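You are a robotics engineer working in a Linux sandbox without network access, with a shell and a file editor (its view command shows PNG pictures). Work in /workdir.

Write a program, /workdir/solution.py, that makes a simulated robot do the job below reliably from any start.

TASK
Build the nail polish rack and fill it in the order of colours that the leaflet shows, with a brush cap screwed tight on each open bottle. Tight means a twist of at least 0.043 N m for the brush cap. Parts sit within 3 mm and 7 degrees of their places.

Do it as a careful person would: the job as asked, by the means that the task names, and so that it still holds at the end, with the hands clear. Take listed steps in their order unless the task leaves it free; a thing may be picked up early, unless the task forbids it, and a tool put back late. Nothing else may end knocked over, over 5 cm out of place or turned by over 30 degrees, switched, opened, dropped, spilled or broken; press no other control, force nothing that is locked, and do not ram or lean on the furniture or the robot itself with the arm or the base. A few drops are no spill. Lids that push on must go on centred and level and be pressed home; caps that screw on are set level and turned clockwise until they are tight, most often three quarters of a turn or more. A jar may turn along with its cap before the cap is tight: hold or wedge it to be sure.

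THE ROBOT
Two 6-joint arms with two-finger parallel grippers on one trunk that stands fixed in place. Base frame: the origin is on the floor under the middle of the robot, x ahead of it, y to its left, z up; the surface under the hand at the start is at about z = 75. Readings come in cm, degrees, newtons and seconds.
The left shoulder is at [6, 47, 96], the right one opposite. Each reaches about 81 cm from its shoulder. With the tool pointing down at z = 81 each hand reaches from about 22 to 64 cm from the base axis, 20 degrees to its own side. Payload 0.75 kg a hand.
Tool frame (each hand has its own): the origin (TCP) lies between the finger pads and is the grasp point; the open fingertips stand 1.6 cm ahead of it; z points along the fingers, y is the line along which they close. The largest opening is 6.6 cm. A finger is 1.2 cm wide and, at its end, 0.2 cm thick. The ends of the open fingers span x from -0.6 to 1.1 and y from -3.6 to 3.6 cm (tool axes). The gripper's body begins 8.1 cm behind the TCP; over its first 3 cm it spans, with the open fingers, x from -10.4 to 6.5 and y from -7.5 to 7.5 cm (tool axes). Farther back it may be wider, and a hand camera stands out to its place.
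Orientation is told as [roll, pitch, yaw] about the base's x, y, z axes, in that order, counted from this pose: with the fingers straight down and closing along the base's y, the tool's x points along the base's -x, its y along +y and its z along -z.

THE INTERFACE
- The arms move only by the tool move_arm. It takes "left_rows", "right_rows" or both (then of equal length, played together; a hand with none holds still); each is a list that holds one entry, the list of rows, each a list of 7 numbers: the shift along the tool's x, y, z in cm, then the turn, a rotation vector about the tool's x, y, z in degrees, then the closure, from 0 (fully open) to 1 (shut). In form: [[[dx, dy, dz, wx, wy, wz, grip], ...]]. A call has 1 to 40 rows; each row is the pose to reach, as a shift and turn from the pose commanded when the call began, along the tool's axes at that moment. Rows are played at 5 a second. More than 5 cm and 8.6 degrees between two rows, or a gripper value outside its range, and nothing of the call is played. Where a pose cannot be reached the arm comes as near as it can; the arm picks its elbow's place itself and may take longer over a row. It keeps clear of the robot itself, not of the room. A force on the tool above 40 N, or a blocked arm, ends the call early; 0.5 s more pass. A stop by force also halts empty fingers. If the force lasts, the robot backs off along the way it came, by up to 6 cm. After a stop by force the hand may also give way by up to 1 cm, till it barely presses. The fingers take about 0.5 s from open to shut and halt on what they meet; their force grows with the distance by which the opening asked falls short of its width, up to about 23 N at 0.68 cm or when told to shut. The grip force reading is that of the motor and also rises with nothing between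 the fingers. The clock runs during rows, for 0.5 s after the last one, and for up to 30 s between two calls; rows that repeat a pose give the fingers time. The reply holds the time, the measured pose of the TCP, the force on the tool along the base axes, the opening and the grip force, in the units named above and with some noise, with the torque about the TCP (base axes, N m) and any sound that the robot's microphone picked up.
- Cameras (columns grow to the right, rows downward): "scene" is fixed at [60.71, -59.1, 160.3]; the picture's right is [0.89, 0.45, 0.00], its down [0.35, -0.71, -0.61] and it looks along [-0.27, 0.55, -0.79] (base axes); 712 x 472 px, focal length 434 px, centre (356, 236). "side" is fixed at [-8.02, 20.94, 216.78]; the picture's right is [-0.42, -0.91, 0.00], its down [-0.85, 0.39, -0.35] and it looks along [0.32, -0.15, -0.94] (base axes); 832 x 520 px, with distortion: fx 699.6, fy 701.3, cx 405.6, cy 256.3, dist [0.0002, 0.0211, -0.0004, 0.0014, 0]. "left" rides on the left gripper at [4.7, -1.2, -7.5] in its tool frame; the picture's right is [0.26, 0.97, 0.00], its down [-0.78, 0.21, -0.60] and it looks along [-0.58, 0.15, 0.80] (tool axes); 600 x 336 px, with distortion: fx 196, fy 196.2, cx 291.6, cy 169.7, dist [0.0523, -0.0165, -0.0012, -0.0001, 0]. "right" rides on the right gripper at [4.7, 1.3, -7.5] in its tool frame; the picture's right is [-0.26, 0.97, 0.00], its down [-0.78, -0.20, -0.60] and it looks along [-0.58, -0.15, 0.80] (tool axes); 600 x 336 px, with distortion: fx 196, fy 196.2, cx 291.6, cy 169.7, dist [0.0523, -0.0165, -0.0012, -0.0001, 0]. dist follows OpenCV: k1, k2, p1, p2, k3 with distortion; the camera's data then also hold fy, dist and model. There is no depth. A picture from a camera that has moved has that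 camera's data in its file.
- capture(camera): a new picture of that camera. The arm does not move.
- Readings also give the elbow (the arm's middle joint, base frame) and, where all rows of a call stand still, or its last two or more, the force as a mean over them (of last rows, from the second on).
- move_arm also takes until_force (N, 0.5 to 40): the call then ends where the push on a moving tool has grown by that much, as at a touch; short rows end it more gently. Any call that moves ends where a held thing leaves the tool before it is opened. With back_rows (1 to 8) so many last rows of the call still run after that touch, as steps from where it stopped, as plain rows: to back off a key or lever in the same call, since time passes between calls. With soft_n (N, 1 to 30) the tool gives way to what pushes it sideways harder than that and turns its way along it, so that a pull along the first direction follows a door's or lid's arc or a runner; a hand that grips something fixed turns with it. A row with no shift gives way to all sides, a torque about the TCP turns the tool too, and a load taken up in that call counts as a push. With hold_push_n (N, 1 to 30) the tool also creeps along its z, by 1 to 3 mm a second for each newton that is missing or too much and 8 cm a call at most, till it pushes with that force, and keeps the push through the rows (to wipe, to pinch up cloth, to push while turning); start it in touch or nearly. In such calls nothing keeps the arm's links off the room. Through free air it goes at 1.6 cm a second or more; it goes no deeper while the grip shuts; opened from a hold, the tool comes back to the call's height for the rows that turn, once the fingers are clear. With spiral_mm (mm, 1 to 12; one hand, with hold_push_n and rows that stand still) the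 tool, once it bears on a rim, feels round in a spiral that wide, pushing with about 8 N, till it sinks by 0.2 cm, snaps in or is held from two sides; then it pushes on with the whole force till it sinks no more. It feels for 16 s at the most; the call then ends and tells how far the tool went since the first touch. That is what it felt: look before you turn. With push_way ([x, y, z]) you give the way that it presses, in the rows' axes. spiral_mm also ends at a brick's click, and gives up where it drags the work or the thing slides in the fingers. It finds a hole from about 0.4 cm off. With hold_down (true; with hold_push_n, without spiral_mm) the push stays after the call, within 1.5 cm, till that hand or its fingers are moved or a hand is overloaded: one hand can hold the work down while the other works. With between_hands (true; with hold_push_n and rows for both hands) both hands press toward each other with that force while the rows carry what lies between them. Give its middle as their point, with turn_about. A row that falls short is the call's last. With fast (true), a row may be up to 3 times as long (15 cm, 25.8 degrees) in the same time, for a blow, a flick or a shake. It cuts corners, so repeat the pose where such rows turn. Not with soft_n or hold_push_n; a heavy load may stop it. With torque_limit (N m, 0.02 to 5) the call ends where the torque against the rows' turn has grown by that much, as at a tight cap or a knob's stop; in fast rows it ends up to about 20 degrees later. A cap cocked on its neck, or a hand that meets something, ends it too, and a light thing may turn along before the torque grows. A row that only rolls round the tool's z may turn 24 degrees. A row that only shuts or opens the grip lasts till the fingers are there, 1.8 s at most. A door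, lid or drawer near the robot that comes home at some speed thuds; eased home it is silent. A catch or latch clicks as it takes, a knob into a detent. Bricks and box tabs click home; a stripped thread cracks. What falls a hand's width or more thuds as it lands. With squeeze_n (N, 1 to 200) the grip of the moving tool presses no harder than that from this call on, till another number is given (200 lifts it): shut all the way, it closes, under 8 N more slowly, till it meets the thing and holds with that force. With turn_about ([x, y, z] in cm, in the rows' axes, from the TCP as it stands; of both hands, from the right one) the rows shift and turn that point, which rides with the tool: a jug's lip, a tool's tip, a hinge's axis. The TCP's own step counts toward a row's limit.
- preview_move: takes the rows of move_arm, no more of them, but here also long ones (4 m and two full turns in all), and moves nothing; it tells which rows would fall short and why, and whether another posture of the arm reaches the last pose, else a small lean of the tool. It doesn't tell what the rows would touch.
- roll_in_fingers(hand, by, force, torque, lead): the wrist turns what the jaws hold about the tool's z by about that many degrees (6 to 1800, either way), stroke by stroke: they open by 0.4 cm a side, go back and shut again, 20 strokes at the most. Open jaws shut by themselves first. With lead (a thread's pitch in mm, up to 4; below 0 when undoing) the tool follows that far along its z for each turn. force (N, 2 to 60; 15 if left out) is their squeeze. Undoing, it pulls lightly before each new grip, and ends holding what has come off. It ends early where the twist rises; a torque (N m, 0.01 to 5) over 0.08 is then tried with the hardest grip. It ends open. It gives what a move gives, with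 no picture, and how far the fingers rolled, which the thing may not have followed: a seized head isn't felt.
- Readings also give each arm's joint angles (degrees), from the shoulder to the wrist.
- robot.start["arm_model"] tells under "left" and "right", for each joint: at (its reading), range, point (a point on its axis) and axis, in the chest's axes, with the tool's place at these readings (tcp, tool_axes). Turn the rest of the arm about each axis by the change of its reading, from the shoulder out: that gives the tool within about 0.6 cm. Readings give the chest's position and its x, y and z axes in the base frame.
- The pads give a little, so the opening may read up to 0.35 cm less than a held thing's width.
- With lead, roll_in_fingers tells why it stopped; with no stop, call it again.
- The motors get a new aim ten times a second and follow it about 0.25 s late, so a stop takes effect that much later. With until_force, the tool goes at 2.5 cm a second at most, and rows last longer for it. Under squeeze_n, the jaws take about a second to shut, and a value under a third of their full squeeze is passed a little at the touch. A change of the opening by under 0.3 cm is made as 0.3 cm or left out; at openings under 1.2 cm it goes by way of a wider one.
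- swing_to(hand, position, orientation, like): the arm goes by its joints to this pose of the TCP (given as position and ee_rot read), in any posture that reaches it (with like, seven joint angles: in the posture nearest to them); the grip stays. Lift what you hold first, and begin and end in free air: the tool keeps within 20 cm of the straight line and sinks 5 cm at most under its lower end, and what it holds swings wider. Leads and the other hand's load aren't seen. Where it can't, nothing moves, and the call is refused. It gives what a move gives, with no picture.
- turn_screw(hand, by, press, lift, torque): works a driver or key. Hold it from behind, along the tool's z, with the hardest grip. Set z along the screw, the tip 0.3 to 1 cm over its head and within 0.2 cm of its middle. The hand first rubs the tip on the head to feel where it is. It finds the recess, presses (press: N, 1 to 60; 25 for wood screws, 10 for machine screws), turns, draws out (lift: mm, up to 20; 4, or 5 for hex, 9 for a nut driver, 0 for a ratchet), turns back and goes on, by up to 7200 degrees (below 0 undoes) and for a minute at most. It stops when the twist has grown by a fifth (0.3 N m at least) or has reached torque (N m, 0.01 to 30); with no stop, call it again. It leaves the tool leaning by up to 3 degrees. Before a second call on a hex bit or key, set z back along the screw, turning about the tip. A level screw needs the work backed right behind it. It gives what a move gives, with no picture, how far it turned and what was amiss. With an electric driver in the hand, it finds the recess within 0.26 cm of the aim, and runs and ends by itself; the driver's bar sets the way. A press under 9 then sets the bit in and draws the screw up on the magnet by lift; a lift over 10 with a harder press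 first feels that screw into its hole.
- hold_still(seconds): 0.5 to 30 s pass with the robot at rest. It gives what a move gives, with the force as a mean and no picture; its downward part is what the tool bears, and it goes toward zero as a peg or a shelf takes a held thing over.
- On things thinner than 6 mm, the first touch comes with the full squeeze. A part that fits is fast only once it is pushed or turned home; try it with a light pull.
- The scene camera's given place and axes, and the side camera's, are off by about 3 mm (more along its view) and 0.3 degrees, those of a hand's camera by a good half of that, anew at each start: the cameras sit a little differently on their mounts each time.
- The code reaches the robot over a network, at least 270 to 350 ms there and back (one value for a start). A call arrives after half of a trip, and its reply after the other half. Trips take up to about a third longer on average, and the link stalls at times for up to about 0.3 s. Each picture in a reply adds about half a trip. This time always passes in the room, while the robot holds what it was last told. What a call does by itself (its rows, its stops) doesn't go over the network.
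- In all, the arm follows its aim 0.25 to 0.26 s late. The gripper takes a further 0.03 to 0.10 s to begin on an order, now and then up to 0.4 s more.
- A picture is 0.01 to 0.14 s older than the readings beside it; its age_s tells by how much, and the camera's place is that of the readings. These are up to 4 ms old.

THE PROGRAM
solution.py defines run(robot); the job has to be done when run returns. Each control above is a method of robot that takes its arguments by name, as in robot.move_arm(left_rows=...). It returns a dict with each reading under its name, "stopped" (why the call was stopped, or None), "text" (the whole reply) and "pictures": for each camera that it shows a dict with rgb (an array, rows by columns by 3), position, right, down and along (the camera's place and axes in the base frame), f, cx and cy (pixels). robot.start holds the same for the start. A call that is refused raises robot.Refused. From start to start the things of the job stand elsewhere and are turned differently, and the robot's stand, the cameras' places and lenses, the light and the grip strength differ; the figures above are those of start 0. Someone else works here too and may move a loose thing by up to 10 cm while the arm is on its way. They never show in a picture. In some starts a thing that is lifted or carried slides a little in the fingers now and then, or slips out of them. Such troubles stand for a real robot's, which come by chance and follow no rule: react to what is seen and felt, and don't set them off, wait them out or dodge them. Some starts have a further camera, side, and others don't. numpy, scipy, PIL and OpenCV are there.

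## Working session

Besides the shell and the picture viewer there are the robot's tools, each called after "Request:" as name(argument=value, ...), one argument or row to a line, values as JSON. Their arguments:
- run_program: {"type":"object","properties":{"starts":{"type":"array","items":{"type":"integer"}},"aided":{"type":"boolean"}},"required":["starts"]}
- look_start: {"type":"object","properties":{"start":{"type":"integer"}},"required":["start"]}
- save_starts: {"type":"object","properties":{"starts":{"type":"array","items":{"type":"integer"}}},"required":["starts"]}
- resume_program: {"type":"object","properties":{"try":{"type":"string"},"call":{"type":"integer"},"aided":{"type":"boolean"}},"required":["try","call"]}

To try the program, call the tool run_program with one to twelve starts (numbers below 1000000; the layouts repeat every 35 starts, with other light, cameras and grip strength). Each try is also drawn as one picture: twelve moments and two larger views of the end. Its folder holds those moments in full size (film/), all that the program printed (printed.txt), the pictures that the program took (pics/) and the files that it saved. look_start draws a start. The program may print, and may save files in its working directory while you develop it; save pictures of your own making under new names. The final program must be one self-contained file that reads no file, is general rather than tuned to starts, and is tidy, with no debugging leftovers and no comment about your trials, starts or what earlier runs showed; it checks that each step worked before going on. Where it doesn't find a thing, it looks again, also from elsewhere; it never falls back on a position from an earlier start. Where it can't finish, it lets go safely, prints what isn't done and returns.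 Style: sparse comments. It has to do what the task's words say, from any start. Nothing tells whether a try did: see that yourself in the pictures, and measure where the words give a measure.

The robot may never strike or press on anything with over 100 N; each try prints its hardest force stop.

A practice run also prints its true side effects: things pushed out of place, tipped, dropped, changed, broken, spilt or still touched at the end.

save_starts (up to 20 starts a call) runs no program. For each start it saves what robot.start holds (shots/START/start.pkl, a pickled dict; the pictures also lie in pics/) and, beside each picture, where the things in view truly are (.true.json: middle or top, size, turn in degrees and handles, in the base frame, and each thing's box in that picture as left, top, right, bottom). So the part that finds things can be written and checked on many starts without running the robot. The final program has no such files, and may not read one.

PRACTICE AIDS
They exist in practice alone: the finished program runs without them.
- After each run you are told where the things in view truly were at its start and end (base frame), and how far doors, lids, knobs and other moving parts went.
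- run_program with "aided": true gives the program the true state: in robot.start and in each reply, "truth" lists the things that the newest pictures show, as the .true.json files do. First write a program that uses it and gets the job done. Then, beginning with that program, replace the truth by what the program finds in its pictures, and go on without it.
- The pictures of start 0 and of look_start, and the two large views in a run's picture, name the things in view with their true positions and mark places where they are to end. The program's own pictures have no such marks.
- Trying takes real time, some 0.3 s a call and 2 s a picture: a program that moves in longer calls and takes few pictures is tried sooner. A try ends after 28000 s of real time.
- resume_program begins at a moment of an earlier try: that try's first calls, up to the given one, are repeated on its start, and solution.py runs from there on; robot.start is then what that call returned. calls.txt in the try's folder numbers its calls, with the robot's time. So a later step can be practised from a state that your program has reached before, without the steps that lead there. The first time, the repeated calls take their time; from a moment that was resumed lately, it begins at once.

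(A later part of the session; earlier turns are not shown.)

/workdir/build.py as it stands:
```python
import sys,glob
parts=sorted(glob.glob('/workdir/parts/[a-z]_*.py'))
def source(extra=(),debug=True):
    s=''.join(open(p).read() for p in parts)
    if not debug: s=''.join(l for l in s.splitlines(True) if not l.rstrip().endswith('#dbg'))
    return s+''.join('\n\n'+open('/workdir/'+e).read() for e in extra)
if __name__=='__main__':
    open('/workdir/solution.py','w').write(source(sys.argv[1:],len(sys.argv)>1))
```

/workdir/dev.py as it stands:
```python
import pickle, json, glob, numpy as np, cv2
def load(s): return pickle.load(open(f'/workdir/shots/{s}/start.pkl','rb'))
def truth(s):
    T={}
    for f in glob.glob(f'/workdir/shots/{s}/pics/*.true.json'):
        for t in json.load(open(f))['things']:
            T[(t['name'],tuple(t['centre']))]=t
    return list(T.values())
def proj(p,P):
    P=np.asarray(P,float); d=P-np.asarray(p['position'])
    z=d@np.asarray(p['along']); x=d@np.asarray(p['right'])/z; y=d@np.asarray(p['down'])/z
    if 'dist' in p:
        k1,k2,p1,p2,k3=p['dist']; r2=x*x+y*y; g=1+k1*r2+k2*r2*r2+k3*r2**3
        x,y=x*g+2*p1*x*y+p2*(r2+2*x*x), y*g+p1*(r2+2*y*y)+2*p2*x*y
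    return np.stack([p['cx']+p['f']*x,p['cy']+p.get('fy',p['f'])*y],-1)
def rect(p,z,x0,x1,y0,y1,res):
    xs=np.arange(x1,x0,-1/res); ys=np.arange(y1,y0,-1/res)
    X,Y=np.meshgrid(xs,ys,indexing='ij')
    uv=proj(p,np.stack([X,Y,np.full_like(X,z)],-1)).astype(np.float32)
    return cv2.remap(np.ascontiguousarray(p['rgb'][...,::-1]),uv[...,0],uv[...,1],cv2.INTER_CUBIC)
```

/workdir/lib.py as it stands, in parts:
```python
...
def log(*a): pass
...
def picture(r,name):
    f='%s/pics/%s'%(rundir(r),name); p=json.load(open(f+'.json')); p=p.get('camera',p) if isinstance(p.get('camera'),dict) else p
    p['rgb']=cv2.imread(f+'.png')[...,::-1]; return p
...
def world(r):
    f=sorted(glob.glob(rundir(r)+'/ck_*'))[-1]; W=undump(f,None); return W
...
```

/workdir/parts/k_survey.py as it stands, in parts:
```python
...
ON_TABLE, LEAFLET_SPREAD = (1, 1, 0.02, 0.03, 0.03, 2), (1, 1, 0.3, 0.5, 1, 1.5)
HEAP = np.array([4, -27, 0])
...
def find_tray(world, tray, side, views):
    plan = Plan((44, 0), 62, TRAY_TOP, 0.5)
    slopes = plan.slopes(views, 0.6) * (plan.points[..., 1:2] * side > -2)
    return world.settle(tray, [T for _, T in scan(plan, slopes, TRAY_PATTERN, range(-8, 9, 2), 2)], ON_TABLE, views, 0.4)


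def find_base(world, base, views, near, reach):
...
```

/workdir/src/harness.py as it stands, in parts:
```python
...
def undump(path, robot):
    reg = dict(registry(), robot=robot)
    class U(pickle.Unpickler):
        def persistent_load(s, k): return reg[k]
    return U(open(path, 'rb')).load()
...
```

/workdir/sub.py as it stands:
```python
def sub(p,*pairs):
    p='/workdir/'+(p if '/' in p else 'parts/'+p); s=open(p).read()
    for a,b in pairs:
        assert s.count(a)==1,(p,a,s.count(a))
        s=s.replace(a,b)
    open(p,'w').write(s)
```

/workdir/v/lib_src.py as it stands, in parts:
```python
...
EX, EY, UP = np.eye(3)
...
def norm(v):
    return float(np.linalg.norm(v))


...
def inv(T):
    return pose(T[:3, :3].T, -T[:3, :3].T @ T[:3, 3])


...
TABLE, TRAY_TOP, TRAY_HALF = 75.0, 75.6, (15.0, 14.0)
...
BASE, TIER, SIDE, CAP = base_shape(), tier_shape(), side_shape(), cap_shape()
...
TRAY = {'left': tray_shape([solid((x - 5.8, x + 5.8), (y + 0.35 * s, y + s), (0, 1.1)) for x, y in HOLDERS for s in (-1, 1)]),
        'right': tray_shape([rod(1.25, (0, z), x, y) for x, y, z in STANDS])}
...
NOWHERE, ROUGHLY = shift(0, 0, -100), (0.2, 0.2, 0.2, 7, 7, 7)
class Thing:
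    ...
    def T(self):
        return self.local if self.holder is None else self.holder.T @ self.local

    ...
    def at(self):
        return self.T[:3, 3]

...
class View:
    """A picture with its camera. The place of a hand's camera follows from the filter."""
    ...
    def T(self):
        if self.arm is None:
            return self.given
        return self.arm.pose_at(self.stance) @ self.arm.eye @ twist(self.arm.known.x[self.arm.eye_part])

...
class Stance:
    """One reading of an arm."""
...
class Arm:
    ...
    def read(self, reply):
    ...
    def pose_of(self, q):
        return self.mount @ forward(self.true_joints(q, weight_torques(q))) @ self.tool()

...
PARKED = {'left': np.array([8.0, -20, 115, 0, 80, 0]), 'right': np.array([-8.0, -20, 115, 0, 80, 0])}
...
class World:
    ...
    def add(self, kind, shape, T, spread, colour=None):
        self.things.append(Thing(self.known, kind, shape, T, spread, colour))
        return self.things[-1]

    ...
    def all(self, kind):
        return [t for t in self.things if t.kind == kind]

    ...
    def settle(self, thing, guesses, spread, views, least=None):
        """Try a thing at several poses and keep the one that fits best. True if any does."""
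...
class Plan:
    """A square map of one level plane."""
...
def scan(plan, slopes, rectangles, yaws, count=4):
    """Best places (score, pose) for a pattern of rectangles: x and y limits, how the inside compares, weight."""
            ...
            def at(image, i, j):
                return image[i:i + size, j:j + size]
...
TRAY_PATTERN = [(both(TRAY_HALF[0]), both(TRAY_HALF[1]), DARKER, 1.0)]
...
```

```bash
cd /workdir; cat parts/k_survey.py; ./lg 051_start58 | tail -30 | cut -c1-200
```

```text
# ---------------------------------------------------------------- the first look round

ON_TABLE, LEAFLET_SPREAD = (1, 1, 0.02, 0.03, 0.03, 2), (1, 1, 0.3, 0.5, 1, 1.5)
HEAP = np.array([4, -27, 0])
# Beyond the workplace stand other people's things.
CLUTTER = np.array([solid((36, 90), both(120), (0, 22)), solid((-25, 36), (60, 120), (0, 12)), solid((-25, 36), (-120, -66), (0, 10))])


def find_tray(world, tray, side, views):
    plan = Plan((44, 0), 62, TRAY_TOP, 0.5)
    slopes = plan.slopes(views, 0.6) * (plan.points[..., 1:2] * side > -2)
    return world.settle(tray, [T for _, T in scan(plan, slopes, TRAY_PATTERN, range(-8, 9, 2), 2)], ON_TABLE, views, 0.4)


def find_base(world, base, views, near, reach):
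    plan = Plan(near, reach + 14, TABLE + 2 * BASE_TOP, 0.25)
    found = scan(plan, plan.slopes(views, 0.3), BASE_PATTERN, range(0, 360, 4), 2)
    reverse = shift(0, 2 * ROW_Y, 0) @ pose(rz(180))
    guesses = [shift(0, 0, -BASE_TOP) @ T @ way for _, T in found for way in (pose(), reverse)]
    if any(thing.holder is base for thing in world.things):
        guesses += [shift(x, y, 0) @ base.T for x, y in itertools.product((-1.5, 0, 1.5), repeat=2)]
    return world.settle(base, guesses, (0.6, 0.6, 0.02, 0.03, 0.03, 3), views)


def find_tier(world, tier, views, near, reach):
    plan = Plan(near, reach + 10, TRAY_TOP + 1.4, 0.2)
    others = Solids([(t.T, t.shape.solids) for t in world.all('tier')])
    if all(side.place for side in world.all('side')):
        seats = [world.all('base')[0].T @ tier_pose(row) for row in (-1, 0, 1)]
        if world.settle(tier, [T for T in seats if others.distance(T[None, :3, 3])[0] > 0], (0.4, 0.4, 0.6, 5, 4, 2), views):
            return True
    for _, T in scan(plan, plan.slopes(views, 0.25), TIER_PATTERN, range(0, 180, 3), 9):
        T[2, 3] = ground(world, apply(T, [(-5, 0, 0), (5, 0, 0)])).mean() + 0.8
        if others.distance(apply(T, [(-6, 0, 0), (0, 0, 0), (6, 0, 0)])).min() > 0.8:
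            if world.settle(tier, [T], (0.3, 0.3, 0.3, 4, 4, 2), views):
                return True
    return False


def find_side(world, side, views):
    guesses = [holder.T @ local for holder, local in side_stands(world, side)]
    return world.settle(side, guesses, (0.4, 0.15, 0.1, 1, 1, 1), views, 0.35)


def find(world, thing, views, near, reach):
    """Search the pictures for a thing within some reach of a point."""
    if thing.kind == 'base':
        return find_base(world, thing, views, near, reach)
    thing.put(NOWHERE, ROUGHLY)
    if thing.kind == 'tier':
        found = find_tier(world, thing, views, near, reach)
    elif thing.kind == 'side':
        found = find_side(world, thing, views)
    else:
        found = find_small(world, thing, views, near, reach)
    if not found:
        thing.put(NOWHERE, ROUGHLY)
    log('find', str(thing), found, thing.at, angle(thing.T[:3, 2], UP))  #dbg
    return found


def seek(world, thing, reach=11):
    """Look for a thing round where it was last seen, then with the other hand, then everywhere. True if it was found."""
    if thing.kind != 'base':
        thing.vanish()
    near = thing.last_seen if thing.missing else thing.at
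    world.unseen.append((shift(near[0], near[1], TABLE), np.array([solid(both(40), both(40), (0, 9))])))
    try:
        arms, views = world.nearest_first(near), []
        rounds = [(arms[0], near, reach, 4), (arms[0], near, reach + 10, 6), (arms[1], near, reach + 10, 5)]
        rounds += [(arm, world.middle + HEAP * (1, -np.sign(SHOULDER[arm.name][1]), 1), 30, 10) for arm in arms]
        for arm, middle, half, count in rounds:
            points = patch(middle, both(half), both(half), 3).reshape(-1, 3)
            world.park(arm.other)
            views += cover(world, arm, points[points[:, 0] > world.edge], count)
            if find(world, thing, views, middle, half):
                return True
    finally:
        world.unseen.pop()
    return False


def check_neck(world, thing, views):
    """While a bottle is being capped, see whether it has its cap."""
    covered = None if thing.tight else is_covered(world, thing, views)
    if covered is not None:
        thing.shape = BOTTLE[covered]


def find_again(world, thing):
    """Take a better look at where a thing was; if it is not there, search for it."""
    if not thing.missing:
        arm, was, views = world.nearest_first(thing.at)[0], thing.T, []
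        world.open_up(arm)
        world.park(arm.other)
        for _ in range(2):
            if world.turn_to(arm, thing, views):
                views += world.look(arm, but=thing)
        if views and thing.kind == 'cap' and abs(was[2, 2]) < 0.5 and not find(world, thing, views, thing.middle, 3):
            thing.put(was, ROUGHLY)
        check_neck(world, thing, views)
        if views and confirm(world, thing, views, (0.6, 0.6, 0.4, 6, 6, 12)):
            if gap(was, thing.T)[0] < 0.4:
                thing.least_support = max(thing.least_support - 0.08, 0.3)
            if thing.place and not thing.place.holds(thing):
                thing.place = None
            return check_neck(world, thing, views)
        if thing.kind == 'tier' and any(other.holder is thing for other in world.things):
            return
        if thing.kind == 'cap':
            thing.mirages.append(thing.T)
    thing.place, thing.identified = None, thing.identified and thing.tight
    seek(world, thing)


def glance(world, arm, q):
    world.go(arm, q)
    view = arm.look()
    for kind in ('base', 'tray', 'tier', 'side'):
        for mark in world.all(kind):
            world.track(mark, [view], max(0.6 - mark.least_support, 0))
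    return view


def towards(arm, point):
    return unit((SHOULDER[arm.name] - point) * (1, 1, 0))


def learn_arm(world, arm, mark):
    """Look at one thing with the wrist turned in several ways."""
    views = []
    for distance, roll in ((32, 0), (32, 70), (30, 140), (28, -130), (28, -60)):
        solids = world.obstacles(arm)
        for share, lean in itertools.product((1, 0.75), (0.5, 0.8, 0.2, 1.2)):
            q = world.viewpoint(arm, solids, mark.at, distance, UP + lean * towards(arm, mark.at), roll * share)
            if q is not None:
                views.append(glance(world, arm, q))
                if len(views) < 4:
                    world.find_fingers(arm, views[-1])
                break
    return views


def cover(world, arm, points, count, distance=25):
    """Pictures that between them show each of the points from several sides."""
    world.open_up(arm)
    points = points.reshape(-1, 3)
    solids, view = world.obstacles(arm), copy.copy(arm.look())
    view.arm, options = None, []
    for target, lean, roll in itertools.product(points[::len(points) // 30 + 1], (0, 0.5), range(0, 360, 45)):
        q = world.viewpoint(arm, solids, target, distance, UP + lean * towards(arm, target), roll)
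        if q is not None:
            view.given = arm.pose_of(q) @ arm.eye
            seen, ray = apply(inv(view.given), points), unit(points - view.given[:3, 3])
            far = np.linalg.norm(seen, axis=1)
            good = view.shows(view.pixels(seen)) * (seen[:, 2] > 0.55 * far) * (distance / far) ** 2 * -ray[:, 2]
            options.append((q, good[:, None, None] * (np.eye(3) - ray[:, None] * ray[:, :, None])))
    known, chosen, views = np.tile(0.1 * np.eye(3), (len(points), 1, 1)), [], []
    for _ in range(min(count, len(options))):
        k = np.argmin([np.linalg.inv(known + more).trace(axis1=1, axis2=2).sum() for _, more in options])
        q, more = options.pop(k)
        known += more
        chosen.append(q)
    while chosen:
        with contextlib.suppress(Failed):
            views.append(glance(world, arm, chosen.pop(np.argmin([np.abs(q - arm.q).max() for q in chosen]))))
    return views


def face_leaflet(world, arm, leaflet, asides):
    target, front = apply(leaflet.T, MAP_MIDDLE), leaflet.T[:3, 2]
    solids, views = world.obstacles(arm), []
    for aside in asides:
        for distance, rise, roll in itertools.product((17, 20, 24, 28), (0.3, 0.8, 1.5), (0, 180, 45, -45, 90, -90, 135, -135)):
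            q = world.viewpoint(arm, solids, target, distance, front + rise * UP + aside * EY, roll, 2)
            if q is not None:
                views.append(glance(world, arm, q))
                break
    return views


def find_workplace(world):
    """Find the trays and the base from afar; if need be, with the arms swung aside and their cameras too."""
    left, right = (world.add('tray', TRAY[name], NOWHERE, ON_TABLE) for name in ('left', 'right'))
    base = world.add('base', BASE, NOWHERE, ON_TABLE)
    for swing in (0, 35, -35):
        for arm in world.arms.values():
            arm.sweep([world.raised(arm, arm.q, 6), PARKED[arm.name] + np.sign(SHOULDER[arm.name][1]) * swing * np.eye(6)[0]])
        views = world.fixed_views() + [arm.look() for arm in world.arms.values() if swing]
        if find_tray(world, left, 1, views) and find_tray(world, right, -1, views):
            world.middle = (left.at + right.at) / 2
            if find_base(world, base, views, world.middle, 12):
                return base
    raise Failed('the base and the trays are not in sight')


def find_order(world, leaflet, views):
    left, right = world.arms.values()
    for arm, asides in ((right, (0.3, -0.3)), (right, (0, 0.6)), (left, (0, 0.3, 0.6))):
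        views += face_leaflet(world, arm, leaflet, asides)
        world.settle(leaflet, [leaflet.T], LEAFLET_SPREAD, views, 0.3)
        order = read_leaflet(leaflet, views)
        if order:
            return order
    raise Failed('the leaflet cannot be read')


def survey(world):
    """Find everything, and learn from it where the hands truly are. Gives each colour's pocket."""
    left, right = world.arms.values()
    base, trays = find_workplace(world), world.all('tray')
    middle = world.middle
    world.unseen = [(shift(middle), np.array([solid((-25, 50), both(75), (0, 10))]))]
    leaflet = world.add('leaflet', LEAFLET, flat(middle[0] + 18.4, middle[1], TABLE + 0.4, -90) @ pose(rx(60)), LEAFLET_SPREAD)
    parts = [world.expect(kind, shape, trays[0].at) for kind, shape in [('tier', TIER)] * 3 + [('side', SIDE)] * 2]

    views = learn_arm(world, left, base) + cover(world, left, patch(trays[0].at, (-18, 24), (-14, 16), 3), 5)
    for part in parts:
        find(world, part, views[-5:] if part.kind == 'tier' else views, trays[0].at, 20)
    learn_white(world, left, views)
    world.park(left)

    others, views = views, learn_arm(world, right, base)
    world.settle(leaflet, [leaflet.T], LEAFLET_SPREAD, others + views, 0.3)
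    views += cover(world, right, patch(middle, (-21, 29), (-54, -2), 3), 12)
    learn_white(world, right, views)
    order = find_order(world, leaflet, views)
    world.edge = find_table_edge(world, others + views)
    find_dryer(world, views)
    heap = middle + HEAP
    bottles = [world.expect('bottle', BOTTLE[True], heap, colour) for colour in PAINTS]
    for bottle in bottles:
        find(world, bottle, views, heap, 32)
    for thing in parts + bottles:
        if thing.missing:
            seek(world, thing, 20)
    for cap in [world.expect('cap', CAP, heap) for bottle in bottles if bottle.shape is BOTTLE[False] and not bottle.missing]:
        if not find(world, cap, views, heap, 32):
            seek(world, cap, 20)
    world.unseen = [(shift(middle), CLUTTER)]
    world.park(right)
    world.views = others, views  #dbg
    return order
 base b1.5 n56 s0.84 x1 
 tray b0.9 n16 s0.81 x0 
 side b1.6 n88 s0.19 x3 NO
 settle leaflet [.11]
leaflet [1.09 1.09 1.45 1.16 .42 1.49 1.83 1.16 .69] ['purple', 'teal', 'blue', 'red', 'orange', 'green', 'pink', 'yellow', 'brown']
 base b0.8 n16 s1.00 x0 
 tray b0.7 n19 s0.44 x4 NO
 base b1.0 n27 s0.84 x2 
 tray b0.7 n34 s0.57 x2 NO
 side b1.6 n12 s0.00 x0 NO
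 settle leaflet [.13]
leaflet [1.37 1.15 1.38 1.16 .29 1.03 1.01 1.04 1.48] ['pink', 'teal', 'blue', 'red', 'orange', 'purple', 'yellow', 'brown', 'green']
 base b1.9 n98 s0.73 x11 
 tray b0.6 n13 s0.76 x2 
 side b1.2 n86 s0.08 x1 NO
 settle leaflet [.13]
leaflet [1.45 1.13 1.42 .94 .23 1. .98 1.31 1.54] ['pink', 'teal', 'blue', 'brown', 'orange', 'purple', 'yellow', 'red', 'green']
Traceback (most recent call last):
 File "solution.py", line 3198, in run
 job.do(); job.lay_down(); print('DONE', job.undone()); log('DONE', job.undone(), job.world.robot.time)
 ~~~~~~^^
 File "solution.py", line 3088, in do
 self.order = survey(self.world)
 ~~~~~~^^^^^^^^^^^^
 File "solution.py", line 2611, in survey
 order = find_order(world, leaflet, views)
 File "solution.py", line 2589, in find_order
 raise Failed('the leaflet cannot be read')
<run_path>.Failed: the leaflet cannot be read
== ck 75 failed t=183 cpu=8
```

View /workdir/runs/051_start58/film.png

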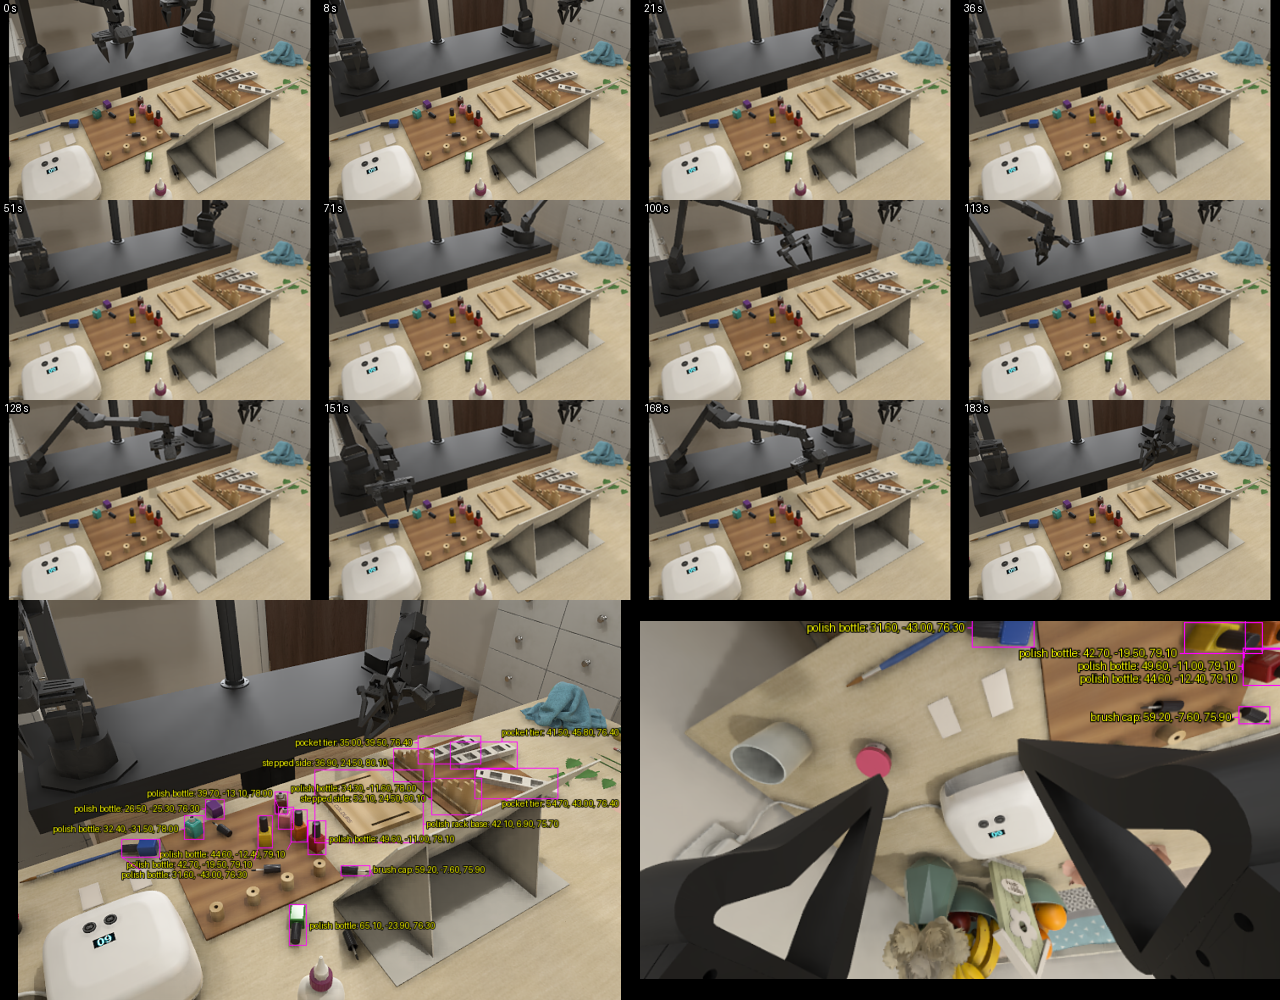

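```bash
cd /workdir; ./lg 051_start58 | cut -c1-160 | grep -v "^ tray\|^ tier" | head -90; ls runs/051_start58/pics | tail -30 | tr '\n' ' '; cat parts/h_find.py; cat v/sh.py
```

```text
 settle tray [.74 .77]
 settle tray [.82 .6 ]
 settle base [.94 .74 .74 .94]
 base b20.0 n125 s0.72 x10 
 base b4.3 n105 s0.69 x10 
 side b1.4 n12 s0.00 x0 NO
 side b1.4 n12 s0.00 x0 NO
 base b2.4 n92 s0.90 x2 
 side b1.5 n12 s0.11 x1 NO
 side b1.5 n12 s0.11 x1 NO
 base b2.4 n88 s0.70 x30 
 base b1.1 n108 s0.85 x3 
 side b2.7 n12 s0.03 x1 NO
 side b2.7 n12 s0.03 x1 NO
 base b3.3 n24 s0.92 x6 
 side b1.2 n12 s0.67 x1 
 settle tier [.85]
find tier True [35.27 39.56 76.49] 2.36
 settle tier [.17]
 settle tier [.18]
 settle tier [.17]
 settle tier [.34]
find tier False [. . -100.] .00
 settle tier [.17]
 settle tier [.18]
 settle tier [.17]
 settle tier [.34]
find tier False [. . -100.] .00
 settle side [.45 .32 .33 .3 .38 .35]
find side True [1.45 36.05 80.17] 1.07
 settle side [.31 .28 .39 .36]
find side True [34.26 8.78 79.77] 3.17
 base b19.9 n84 s0.91 x1 
 side b0.8 n55 s0.23 x3 NO
 base b4.9 n84 s0.83 x2 
 side b0.7 n87 s0.29 x2 NO
 base b2.3 n70 s0.85 x1 
 side b0.7 n87 s0.20 x2 NO
 base b1.8 n71 s0.87 x0 
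 side b0.6 n67 s0.22 x2 NO
 base b0.9 n81 s0.84 x0 
 side b0.6 n81 s0.19 x3 NO
 settle leaflet [.14]
 base b2.3 n22 s0.90 x1 
 side b0.8 n12 s0.05 x0 NO
 base b1.0 n23 s0.97 x4 
 base b1.0 n53 s0.98 x0 
 side b0.8 n54 s0.11 x1 NO
 base b0.6 n68 s0.96 x1 
 side b0.7 n58 s0.09 x4 NO
 base b1.3 n60 s0.93 x2 
 side b1.0 n62 s0.12 x0 NO
 base b0.7 n60 s0.98 x1 
 side b0.9 n84 s0.24 x2 NO
 base b1.2 n27 s0.85 x4 
 base b1.5 n56 s0.84 x1 
 side b1.6 n88 s0.19 x3 NO
 settle leaflet [.11]
leaflet [1.09 1.09 1.45 1.16 .42 1.49 1.83 1.16 .69] ['purple', 'teal', 'blue', 'red', 'orange', 'green', 'pink', 'yellow', 'brown']
 base b0.8 n16 s1.00 x0 
 base b1.0 n27 s0.84 x2 
 side b1.6 n12 s0.00 x0 NO
 settle leaflet [.13]
leaflet [1.37 1.15 1.38 1.16 .29 1.03 1.01 1.04 1.48] ['pink', 'teal', 'blue', 'red', 'orange', 'purple', 'yellow', 'brown', 'green']
 base b1.9 n98 s0.73 x11 
 side b1.2 n86 s0.08 x1 NO
 settle leaflet [.13]
leaflet [1.45 1.13 1.42 .94 .23 1. .98 1.31 1.54] ['pink', 'teal', 'blue', 'brown', 'orange', 'purple', 'yellow', 'red', 'green']
Traceback (most recent call last):
 File "solution.py", line 3198, in run
 job.do(); job.lay_down(); print('DONE', job.undone()); log('DONE', job.undone(), job.world.robot.time)
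 ~~~~~~^^
 File "solution.py", line 3088, in do
 self.order = survey(self.world)
 ~~~~~~^^^^^^^^^^^^
 File "solution.py", line 2611, in survey
 order = find_order(world, leaflet, views)
 File "solution.py", line 2589, in find_order
 raise Failed('the leaflet cannot be read')
<run_path>.Failed: the leaflet cannot be read
== ck 75 failed t=183 cpu=8
060_right.json 060_right.png 063_right.json 063_right.png 065_right.json 065_right.png 067_right.json 067_right.png 070_right.json 070_right.png 072_right.json 072_right.png 075_right.json 075_right.png 077_right.json 077_right.png 079_right.json 079_right.png 082_right.json 082_right.png 085_right.json 085_right.png 087_right.json 087_right.png 090_right.json 090_right.png 092_right.json 092_right.png 096_left.json 096_left.png 

# ---------------------------------------------------------------- finding flat things

class Plan:
    """A square map of one level plane."""

    def __init__(self, middle, reach, z, cell):
        self.middle, self.z, self.cell, self.half = np.array(middle[:2], float), z, cell, int(reach / cell)
        steps = np.arange(-self.half, self.half + 1) * cell
        y, x = np.meshgrid(steps, steps)
        self.points = np.dstack([x + middle[0], y + middle[1], np.full_like(x, z)])

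    def shown(self, view, image):
        """The image laid on the map, and how good the view of each cell is."""
        seen = apply(inv(view.T), self.points)
        uv = view.pixels(seen)
        far = np.linalg.norm(seen, axis=2)
        usable = view.shows(uv) & (seen[..., 2] > 0.45 * far)
        return view.sample(image, uv), usable * ((view.T[2, 3] - self.z) / far) ** 6 * (view.focal[0] / far) ** 2

    def slopes(self, views, blur):
        total, weight = np.zeros(self.points.shape[:2] + (2,)), 1e-6
        for view in views:
            light, good = self.shown(view, np.log(view.image.mean(2) + 15))
            good = cv2.erode(good, np.ones((5, 5)))
            slopes = np.dstack(np.gradient(cv2.GaussianBlur(light, (0, 0), blur / self.cell)))
            total += np.clip(slopes * blur / self.cell / 0.08, -1, 1) * good[..., None]
            weight = weight + good
        return (total / weight[..., None]).astype(np.float32)


def scan(plan, slopes, rectangles, yaws, count=4):
    """Best places (score, pose) for a pattern of rectangles: x and y limits, how the inside compares, weight."""
    size, c = 2 * plan.half + 1, plan.half
    pad = int(max(np.abs([x + y for x, y, *_ in rectangles]).max(), 1) / plan.cell) + 2
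    best, best_yaw = np.full((size, size), -np.inf, np.float32), np.zeros((size, size))
    total = sum(2 * (np.ptp(x) + np.ptp(y)) * w for x, y, _, w in rectangles) / plan.cell
    for yaw in yaws:
        R = rz(yaw)[:2, :2]
        back = np.c_[R.T, c - R.T @ (c, c)]
        turned = np.pad(cv2.warpAffine(slopes, back, (size, size), flags=cv2.WARP_INVERSE_MAP | cv2.INTER_LINEAR) @ R.astype(np.float32),
                        ((pad, pad), (pad, pad), (0, 0)))
        sums = {False: (turned[..., 0].cumsum(1), turned[..., 1].cumsum(0))}
        sums[True] = (np.abs(turned[..., 0]).cumsum(1), np.abs(turned[..., 1]).cumsum(0))
        score = 0
        for x, y, sense, weight in rectangles:
            (x0, x1), (y0, y1) = (np.round(np.array(k) / plan.cell).astype(int) + pad for k in (x, y))
            across, along = sums[sense == EITHER]

            def at(image, i, j):
                return image[i:i + size, j:j + size]
            low = at(across, x0, y1) - at(across, x0, y0) + at(along, x1, y0) - at(along, x0, y0)
            high = at(across, x1, y1) - at(across, x1, y0) + at(along, x1, y1) - at(along, x0, y1)
            score = score + weight * (low + high if sense == EITHER else sense * (low - high))
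        score = cv2.warpAffine(np.float32(score / total), back, (size, size))
        best_yaw[score > best] = yaw
        best = np.maximum(best, score)
    found = []
    for _ in range(count):
        i, j = np.unravel_index(best.argmax(), best.shape)
        found.append((float(best[i, j]), pose(rz(best_yaw[i, j]), plan.points[i, j])))
        cv2.circle(best, (int(j), int(i)), int(2.5 / plan.cell), -np.inf, -1)
    return found


BASE_PATTERN = [((s - 0.6, s + 0.6), SLOT_Y, DARKER, 1.0) for s in both(SLOT_X)] + [(both(10), both(8.8), EITHER, 0.3)]
TRAY_PATTERN = [(both(TRAY_HALF[0]), both(TRAY_HALF[1]), DARKER, 1.0)]
TIER_PATTERN = [((c - 1.4, c + 1.4), both(1.4), DARKER, 1.0) for c in (-POCKET_PITCH, 0, POCKET_PITCH)]
TIER_PATTERN += [((c - 0.4, c + 0.4), both(0.85), DARKER, 1.0) for c in both(SLOT_X)] + [(both(9.4), both(2.1), BRIGHTER, 0.5)]
# ./py v/sh.py RUN from to [cols scale [x0 x1 y0 y1]]
from lib import *
S=shots_of(sys.argv[1]); a,b=int(sys.argv[2]),int(sys.argv[3]); cols=int(sys.argv[4]) if len(sys.argv)>4 else 3; k=float(sys.argv[5]) if len(sys.argv)>5 else .8
box=[int(x) for x in sys.argv[6:10]]
ims=[]
for n in sorted(S):
    if a<=n<=b:
        im=cv2.imread(S[n]); im=im[box[2]:box[3],box[0]:box[1]] if box else im
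        im=np.uint8(255*(im/255.)**.7); im=cv2.resize(im,None,fx=k,fy=k,interpolation=cv2.INTER_AREA if k<1 else cv2.INTER_CUBIC); cv2.putText(im,'%d %s'%(n,os.path.basename(S[n]).split('_')[1][0]),(3,14),0,.5,(0,255,255),1); ims.append(im)
sheet(ims,cols); print(len(ims))
```

```bash
cd /workdir; cat lib.py; ls runs/051_start58/pics | head -12; ./py v/sh.py 051_start58 0 5 2 .9
```

```text
import build,pickle,sys,glob,json,os,time
exec(compile(build.source(),'/workdir/v/lib_src.py','exec')); open('/workdir/v/lib_src.py','w').write(build.source())
from mont import mont
from dev import load,truth
np.set_printoptions(precision=2,suppress=True,linewidth=190)
def log(*a): pass
def snap(*a): pass
class Stub:
    def __init__(s,start): s.start=start
def dot(im,uv,col,k=1,r=.6):
    for u in uv:
        if np.abs(u).max()<3000: cv2.circle(im,(int(((u[0]+.5)*k-.5)*16),int(((u[1]+.5)*k-.5)*16)),int(r*16),col,-1,cv2.LINE_AA,4)
def big(v,k=1,g=.75):
    im=np.clip(255*(v.rgb[...,::-1]/255.)**g,0,255).astype(np.uint8)
    return cv2.resize(im,None,fx=k,fy=k,interpolation=cv2.INTER_CUBIC) if k!=1 else im
def views(path):
    x,P,st,L=pickle.load(open(path,'rb')); out=[]
    for tag,h,p,T,j in L:
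        v=View(p); v.given=T; v.tag=tag; v.h=h; out.append(v)
    return st,out
def ortho(v,T,xr,yr,res,g=.7):
    """picture of the plane z=0 of frame T; x right, y up"""
    X,Y=np.meshgrid(np.arange(xr[0],xr[1],1/res),np.arange(yr[1],yr[0],-1/res)); uv=v.project(apply(T,np.dstack([X,Y,0*X]))).astype(np.float32)
    return cv2.remap(big(v,1,g),uv,None,cv2.INTER_CUBIC)
def grid(im,xr,yr,res,step=1):
    for x in np.arange(np.ceil(xr[0]),xr[1],step):
        cv2.putText(im,'%d'%x,(int((x-xr[0])*res)-4,im.shape[0]-3),0,.35,(0,255,255),1)
        for y in np.arange(np.ceil(yr[0]),yr[1],step): cv2.circle(im,(int(round((x-xr[0])*res)),int(round((yr[1]-y)*res))),1,(0,0,255),-1)
    for y in np.arange(np.ceil(yr[0]),yr[1],step): cv2.putText(im,'%d'%y,(1,int((yr[1]-y)*res)+4),0,.35,(0,255,255),1)
    return im
import io,traceback
_log=log
exec(open('/workdir/src/harness.py').read()); log=_log
def rundir(r): return sorted(glob.glob('/workdir/runs/%s*'%r))[0]
def ck(r,n):
    return undump('%s/ck_%04d.pkl'%(rundir(r),n),None)
def picture(r,name):
    f='%s/pics/%s'%(rundir(r),name); p=json.load(open(f+'.json')); p=p.get('camera',p) if isinstance(p.get('camera'),dict) else p
    p['rgb']=cv2.imread(f+'.png')[...,::-1]; return p
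def pic(W,r,name,width=None):
    p=picture(r,name); h=name.split('_')[1]
    if h not in W.arms: return View(p)
    a=W.arms[h]; T=View(p).given@inv(a.eye); keep=a.stance,a.width
    a.stance=Stance(a,T,inverse(shift(-SHOULDER[h])@T))
    if width is not None: a.width=width
    v=View(p,a); a.stance,a.width=keep
    return v
def pics(W,r,a,b,width=6.6):
    S=shots_of(r); return [pic(W,r,os.path.basename(S[n])[:-4],width) for n in sorted(S) if a<=n<=b]
def crop(v,at,half,k,marks=(),g=.6):
    uv=v.project(np.array([at]))[0]; im=big(v,k,g)
    for pts,col in marks: dot(im,pts,col,k,1)
    x,y=(np.clip(uv,0,(v.width,v.height))*k).astype(int); h=half; im=cv2.copyMakeBorder(im,h,h,h,h,0)
    return im[y:y+2*h,x:x+2*h]
def outline(v,shape,T,blockers=None):
    s=Sight(v,shape.edges,inv(v.T)@T,blockers or Scenery([(T,shape.solids)],[(NOWHERE,shape.solids)]))
    return s.lay(np.zeros(6))[0] if s.count else np.zeros((0,2))
def sheet(ims,cols,path='/workdir/v/a.png'):
    h=max(i.shape[0] for i in ims); w=max(i.shape[1] for i in ims)
    ims=[cv2.copyMakeBorder(i,0,h-i.shape[0],0,w-i.shape[1],0) for i in ims]; ims+=[0*ims[0]]*(-len(ims)%cols)
    cv2.imwrite(path,np.vstack([np.hstack(ims[k:k+cols]) for k in range(0,len(ims),cols)]))
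def world(r):
    f=sorted(glob.glob(rundir(r)+'/ck_*'))[-1]; W=undump(f,None); return W
def surveyed(run='038'):
    for d in sorted(glob.glob('/workdir/runs/%s_*'%run),key=lambda d:int(d.split('start')[1])):
        W=undump(sorted(glob.glob(d+'/ck_*'))[-1],None); W.number=int(d.split('start')[1]); yield W
def shots_of(r):
    """call number -> picture path"""
    d=rundir(r); caps=[int(l.split()[0]) for l in open(d+'/calls.txt') if 'capture' in l]
    pics=sorted((int(os.path.basename(f).split('_')[0]),f) for f in glob.glob(d+'/pics/*.png')); pics=[f for k,f in pics if k>0]
    return dict(zip(caps[::-1],pics[::-1]))
000_left.json
000_left.png
000_right.json
000_right.png
000_scene.json
000_scene.png
000_side.json
000_side.png
004_scene.json
004_scene.png
005_side.json
005_side.png
2
```

View /workdir/v/a.png

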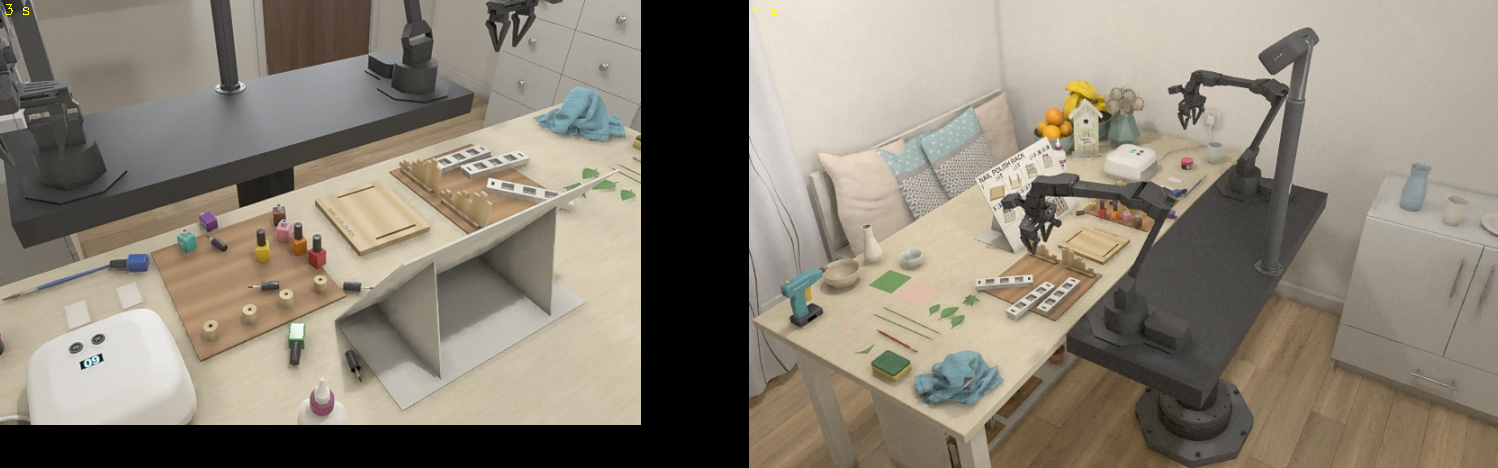

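```bash
cd /workdir; cat > v/t9.py <<'E'
from lib import *
for d in sorted(glob.glob('/workdir/runs/04[89]_*')+glob.glob('/workdir/runs/051_*')):
    try: W=undump(sorted(glob.glob(d+'/ck_*'))[0],None)
    except Exception as e: print(d,e); continue
    W=getattr(W,'world',W)
    l,r=W.all('tray'); b=W.all('base')[0]; lf=W.all('leaflet')[0]
    yaw=lambda T: np.degrees(np.arctan2(T[1,0],T[0,0]))
    print(d[-11:], l.at[:2], '%.1f'%yaw(l.T), r.at[:2], '%.1f'%yaw(r.T), (inv(l.T)@r.T)[:2,3], 'base',(b.at-W.middle)[:2],'leaf',(lf.at-W.middle)[:2], 'edge %.1f'%W.edge, open(d+'/log.txt').read().split('\n')[0:2])
E
./py v/t9.py | sed 's/ *settle tray//g'
```

```text
048_start35 [44.25 37.32] 0.9 [ 44.68 -24.68] -0.0 [ -0.56 -62.  ] base [ 1.49 -2.41] leaf [18.53 -1.13] edge 23.9 [' [0.86 0.51]', ' [0.91 0.9 ]']
048_start36 [39.44 30.62] -4.5 [ 39.11 -30.37] -0.1 [  4.49 -60.82] base [-3.15 -0.94] leaf [18.4  -0.42] edge 18.7 [' [0.84 0.48]', ' [0.82 0.81]']
048_start37 [40.25 27.2 ] 0.8 [ 38.51 -35.52] -0.7 [ -2.62 -62.69] base [5.97 0.9 ] leaf [18.7  -0.78] edge 18.6 [' [0.9  0.72]', ' [0.9  0.89]']
048_start38 [43.97 32.12] -0.8 [ 44.29 -29.91] -0.2 [  1.23 -62.01] base [ 1.18 -2.58] leaf [18.56 -1.14] edge 23.9 [' [0.89 0.87]', ' [0.92 0.55]']
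048_start39 [39.64 20.06] 2.6 [ 39.14 -39.99] -0.0 [ -3.21 -59.97] base [-0.94 -1.42] leaf [18.19  0.07] edge 18.6 [' [0.79 0.72]', ' [0.91 0.89]']
048_start40 [35.2  26.23] -0.3 [ 32.84 -34.74] -0.1 [ -2.02 -60.98] base [1.63 0.39] leaf [18.67 -0.65] edge 16.4 [' [0.83 0.58]', ' [0.66 0.57]']
048_start41 [50.04 25.87] 2.1 [ 49.71 -34.26] -0.0 [ -2.57 -60.07] base [-2.77  1.77] leaf [18.18 -0.23] edge 29.2 [' [0.94 0.59]', ' [0.91 0.9 ]']
048_start42 [39.52 30.86] -3.4 [ 39.16 -29.86] 0.0 [  3.27 -60.64] base [ 0.49 -2.75] leaf [18.04 -0.43] edge 18.6 [' [0.85 0.83]', ' [0.91 0.87]']
048_start43 [34.64 20.87] -1.2 [ 34.33 -39.6 ] 0.1 [  0.98 -60.46] base [-0.3  2.9] leaf [18.44 -0.33] edge 16.5 [' [0.77 0.73]', ' [0.8  0.72]']
048_start44 [48.91 31.92] -0.1 [ 49.43 -29.74] 0.1 [  0.61 -61.66] base [-3.02 -1.29] leaf [18.46 -1.07] edge 29.0 [' [0.92 0.6 ]', ' [0.91 0.88]']
048_start45 [40.64 26.06] 1.7 [ 39.36 -34.86] 0.1 [ -3.08 -60.86] base [ 0.1  -4.54] leaf [17.88 -0.6 ] edge 18.6 [' [0.89 0.53]', ' [0.95 0.93]']
048_start46 [49.03 41.33] -1.8 [ 49.18 -19.54] -0.0 [  2.01 -60.84] base [-0.9  -1.53] leaf [18.43 -0.63] edge 28.8 [' [0.89 0.49]', ' [0.9  0.53]']
049_start47 [41.27 31.63] 1.2 [ 39.4 -29.8] -0.0 [ -3.16 -61.37] base [-3.8   0.07] leaf [17.51 -0.44] edge 18.8 [' [0.9  0.87]', ' [0.89 0.88]']
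049_start49 [45.72 31.39] -1.5 [ 44.6  -29.43] 0.0 [  0.47 -60.83] base [4.89 1.8 ] leaf [17.92 -0.32] edge 24.0 [' [0.99 0.99]', ' [0.89 0.45]']
049_start51 [48.44 30.52] 3.9 [ 49.99 -28.4 ] 1.0 [ -2.49 -58.89] base [0.27 1.37] leaf [18.3  -0.57] edge 28.6 [' [0.82 0.44]', ' [0.94 0.5 ]']
049_start52 [43.51 35.65] 0.4 [ 43.56 -24.33] -1.7 [ -0.37 -59.99] base [ 2.56 -1.49] leaf [19.29 -0.08] edge 23.7 [' [0.6  0.29]', ' [0.89 0.69]']
049_start53 [44.44 40.28] 1.9 [ 41.93 -19.56] -1.6 [ -4.54 -59.72] base [-0.58  2.82] leaf [19.7  -0.08] edge 23.8 [' [0.9]', ' [0.95 0.93]']
049_start55 [45.65 27.18] -2.0 [ 44.36 -34.63] -0.1 [  0.85 -61.83] base [-1.32 -2.43] leaf [17.89 -0.69] edge 23.7 [' [0.82 0.8 ]', ' [0.91 0.9 ]']
049_start56 [39.36 35.57] 2.3 [ 39.4  -24.54] 0.0 [ -2.37 -60.07] base [-1.99 -0.61] leaf [18.41  0.13] edge 18.8 [' [0.92 0.66]', ' [0.86 0.53]']
049_start57 [39.38 30.61] -0.1 [ 39.35 -29.53] -0.0 [  0.03 -60.13] base [ 5.06 -1.77] leaf [18.32  0.03] edge 18.9 [' [0.88 0.87]', ' [0.86 0.82]']
049_start59 [43.71 37.02] -0.3 [ 44.16 -24.76] -3.3 [  0.75 -61.78] base [4.47 2.61] leaf [18.8  -0.51] edge 24.0 [' [0.85 0.47]', ' [0.88 0.8 ]']
049_start61 [48.87 21.28] 1.4 [ 49.55 -39.21] -0.1 [ -0.82 -60.48] base [-1.13  0.23] leaf [18.94  0.05] edge 28.8 [' [0.83 0.53]', ' [0.92 0.88]']
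049_start79 [49.46 32.1 ] -0.1 [ 49.94 -29.55] 0.0 [  0.63 -61.65] base [-3.07 -0.96] leaf [18.41 -0.75] edge 29.3 [' [0.92 0.57]', ' [0.93 0.56]']
049_start81 [49.08 41.  ] -1.7 [ 49.32 -19.87] 0.0 [  2.   -60.84] base [-0.94 -1.22] leaf [18.19 -0.21] edge 28.7 [' [0.83 0.83]', ' [0.9  0.53]']
051_start48 [49.53 35.66] -0.1 [ 48.76 -24.44] 2.9 [ -0.64 -60.1 ] base [4.32 0.59] leaf [18.95 -0.01] edge 28.9 [' [0.88 0.56]', ' [0.9  0.89]']
051_start50 [44.17 35.69] 0.0 [ 44.18 -24.41] 0.0 [ -0.01 -60.09] base [-0.19  2.75] leaf [18.48  0.2 ] edge 23.6 [' [0.93 0.58]', ' [0.95 0.93]']
051_start54 [44.5  35.61] -0.1 [ 44.37 -24.5 ] -0.1 [ -0.03 -60.11] base [-1.72  0.91] leaf [18.43  0.02] edge 23.9 [' [0.91 0.87]', ' [0.9  0.89]']
051_start58 [ 9.33 46.78] -0.1 [ 44.89 -25.24] -0.1 [ 35.75 -71.92] base [15.92 -3.72] leaf [18.4  0. ] edge 0.0 [' [0.74 0.77]', ' [0.82 0.6 ]']
051_start63 [38.87 22.71] 0.1 [ 39.53 -39.77] -0.1 [  0.51 -62.49] base [4.77 3.04] leaf [18.84 -1.06] edge 18.9 [' [0.86 0.5 ]', ' [0.95 0.95]']
051_start64 [39.77 31.16] 3.1 [ 39.9  -29.68] 0.0 [ -3.15 -60.76] base [4.77 3.55] leaf [18.9  -0.29] edge 19.3 [' [0.84 0.83]', ' [0.92 0.66]']
```

```bash
cd /workdir; cat > /tmp/e1.py <<'E'
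from sub import sub
sub('k_survey.py',("""def find_tray(world, tray, side, views):
    plan = Plan((44, 0), 62, TRAY_TOP, 0.5)
    slopes = plan.slopes(views, 0.6) * (plan.points[..., 1:2] * side > -2)
    return world.settle(tray, [T for _, T in scan(plan, slopes, TRAY_PATTERN, range(-8, 9, 2), 2)], ON_TABLE, views, 0.4)
""","""def find_trays(world, left, right, views):
    \"\"\"The trays lie side by side in front of the robot's platform, with room for the base between them.\"\"\"
    plan = Plan((44, 0), 62, TRAY_TOP, 0.5)
    slopes = plan.slopes(views, 0.6) * (plan.points[..., :1] > 10)
    halves = [slopes * (plan.points[..., 1:2] * side > -2) for side in (1, -1)]
    lefts, rights = ([T for _, T in scan(plan, half, TRAY_PATTERN, range(-8, 9, 2), 3) if T[0, 3] > 24] for half in halves)

    def beside(T):
        return [other for other in rights if norm((T - other)[:3, 3] - TRAY_GAP * EY) < 12]

    return (world.settle(left, [T for T in lefts if beside(T)], ON_TABLE, views, 0.4)
            and world.settle(right, beside(left.T), ON_TABLE, views, 0.4))
"""),
("""        if find_tray(world, left, 1, views) and find_tray(world, right, -1, views):
""","""        if find_trays(world, left, right, views):
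"""),
("""HEAP = np.array([4, -27, 0])
""","""TRAY_GAP, HEAP = 60, np.array([4, -27, 0])
"""))
E
PYTHONPATH=. python3 /tmp/e1.py
cat > v/t10.py <<'E'
from lib import *
seen=set()
for d in sorted(glob.glob('/workdir/runs/0[345]*_start*'))[::-1]:
    n=int(d.split('start')[1])
    if n in seen: continue
    fs=[os.path.basename(f)[:-4] for f in sorted(glob.glob(d+'/pics/00[2-6]_s*.png'))]
    cks=sorted(glob.glob(d+'/ck_*'))
    if not fs or not cks: continue
    try: J=undump(cks[0],None)
    except Exception as e: continue
    W0=getattr(J,'world',J)
    if len(W0.all('tray'))<2: continue
    seen.add(n); r=os.path.basename(d)
    old=[t.at.copy() for t in W0.all('tray')]+[W0.all('base')[0].at.copy()]
    W=W0; W.things=[]; W.known.__dict__.setdefault('spare',[])
    for a in W.arms.values(): a.stance=Stance(a,a.pose_of(PARKED[a.name]),PARKED[a.name])
    V=[View(picture(r,f)) for f in fs]
    l,rr=(W.add('tray', TRAY[name], NOWHERE, ON_TABLE) for name in ('left', 'right')); b=W.add('base',BASE,NOWHERE,ON_TABLE)
    ok=find_trays(W,l,rr,V); ok2=ok and find_base(W,b,V,(l.at+rr.at)/2,12)
    e=[norm(t.at-o) for t,o in zip((l,rr,b),old)]
    print(r,len(V),ok,ok2,np.array(e),'<<<<' if max(e)>1.5 else '')
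E
timeout 550 ./py v/t10.py 2>&1 | tail -70
```

```text
051_start48 2 True True [0.24 0.26 0.15] 
050_start4 2 True True [0.11 0.09 0.06] 
050_start2 2 True True [0.08 0.26 0.18] 
049_start81 2 True True [0.22 0.25 0.21] 
049_start79 2 True True [0.05 0.25 0.25] 
049_start61 2 True True [0.12 0.2  0.18] 
049_start59 2 True True [0.27 0.48 0.36] 
049_start57 2 True True [0.04 0.15 0.24] 
049_start56 2 True True [0.21 0.22 0.3 ] 
049_start55 2 True True [0.18 0.12 0.22] 
049_start53 2 True True [0.2  0.17 0.11] 
049_start52 2 True True [0.2  0.04 0.25] 
049_start51 2 True True [0.11 0.15 0.1 ] 
049_start49 2 True True [0.09 0.34 0.14] 
049_start47 2 True True [0.11 0.25 0.17] 
048_start46 2 True True [0.23 0.43 0.58] 
048_start45 2 True True [0.49 0.29 0.15] 
048_start44 2 True True [0.51 0.42 0.51] 
048_start43 2 True True [0.48 0.2  0.36] 
048_start42 2 True True [0.16 0.28 0.17] 
048_start41 2 True True [0.29 0.47 0.13] 
048_start40 2 True True [0.37 1.61 0.38] <<<<
048_start39 2 True True [0.15 0.17 0.18] 
048_start38 2 True True [0.39 0.13 0.36] 
048_start37 2 True True [0.39 0.34 0.42] 
048_start36 2 True True [0.09 0.14 0.52] 
048_start35 2 True True [0.41 0.31 0.26] 
041_start34 2 True True [0.31 0.11 0.32] 
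041_start33 2 True True [0.27 0.19 0.37] 
041_start32 2 True True [0.48 0.17 0.29] 
041_start31 2 True True [0.16 0.46 0.37] 
041_start30 2 True True [0.64 0.69 0.78] 
041_start29 2 True True [0.48 0.19 0.27] 
041_start28 2 True True [0.53 0.24 0.43] 
041_start27 2 True True [0.25 0.04 0.34] 
041_start25 2 True True [0.41 0.24 0.15] 
041_start24 2 True True [0.21 0.5  0.22] 
041_start23 2 True True [0.88 0.25 0.33] 
041_start13 2 True True [0.39 0.28 0.34] 
040_start19 2 True True [0.21 0.14 0.33] 
040_start15 2 True True [0.23 0.32 0.28] 
039_start9 2 True True [0.16 0.42 0.38] 
039_start8 2 True True [0.5  0.17 0.31] 
039_start5 2 True True [0.21 1.3  0.41] 
039_start3 2 True True [0.14 0.37 0.07] 
039_start21 2 True True [0.23 0.41 0.49] 
039_start20 2 True True [0.33 0.22 0.3 ] 
039_start18 2 True True [0.22 0.39 0.22] 
039_start17 2 True True [0.48 0.04 0.21] 
039_start14 2 True True [0.2  0.26 0.37] 
039_start12 2 True True [0.03 0.04 0.43] 
039_start1 2 True True [0.53 0.38 0.48] 
Traceback (most recent call last):
  File "/workdir/v/t10.py", line 19, in <module>
    ok=find_trays(W,l,rr,V); ok2=ok and find_base(W,b,V,(l.at+rr.at)/2,12)
  File "/workdir/v/lib_src.py", line 2403, in find_trays
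    return (world.settle(left, [T for T in lefts if beside(T)], ON_TABLE, views, 0.4)
            ~~~~~~~~~~~~^^^^^^^^^^^^^^^^^^^^^^^^^^^^^^^^^^^^^^^^^^^^^^^^^^^^^^^^^^^^^
  File "/workdir/v/lib_src.py", line 1447, in settle
    match = fit(self.known, thing, thing.shape.edges, views, self.blockers, thing.likeness)
  File "/workdir/v/lib_src.py", line 902, in fit
    sights = [Sight(v, edges, inv(v.T) @ T, blockers and blockers(v, frame_of)) for v in views]
                                                         ~~~~~~~~^^^^^^^^^^^^^
  File "/workdir/v/lib_src.py", line 1266, in blockers
    return self.scenery([arm for arm in self.arms.values() if fresh and arm is not view.arm], thing)
           ~~~~~~~~~~~~^^^^^^^^^^^^^^^^^^^^^^^^^^^^^^^^^^^^^^^^^^^^^^^^^^^^^^^^^^^^^^^^^^^^^^^^^^^^^
  File "/workdir/v/lib_src.py", line 1261, in scenery
    platform = pose(), np.array([solid((-40, self.edge), both(61), (70, 83.2))])
                                             ^^^^^^^^^
AttributeError: 'World' object has no attribute 'edge'
```

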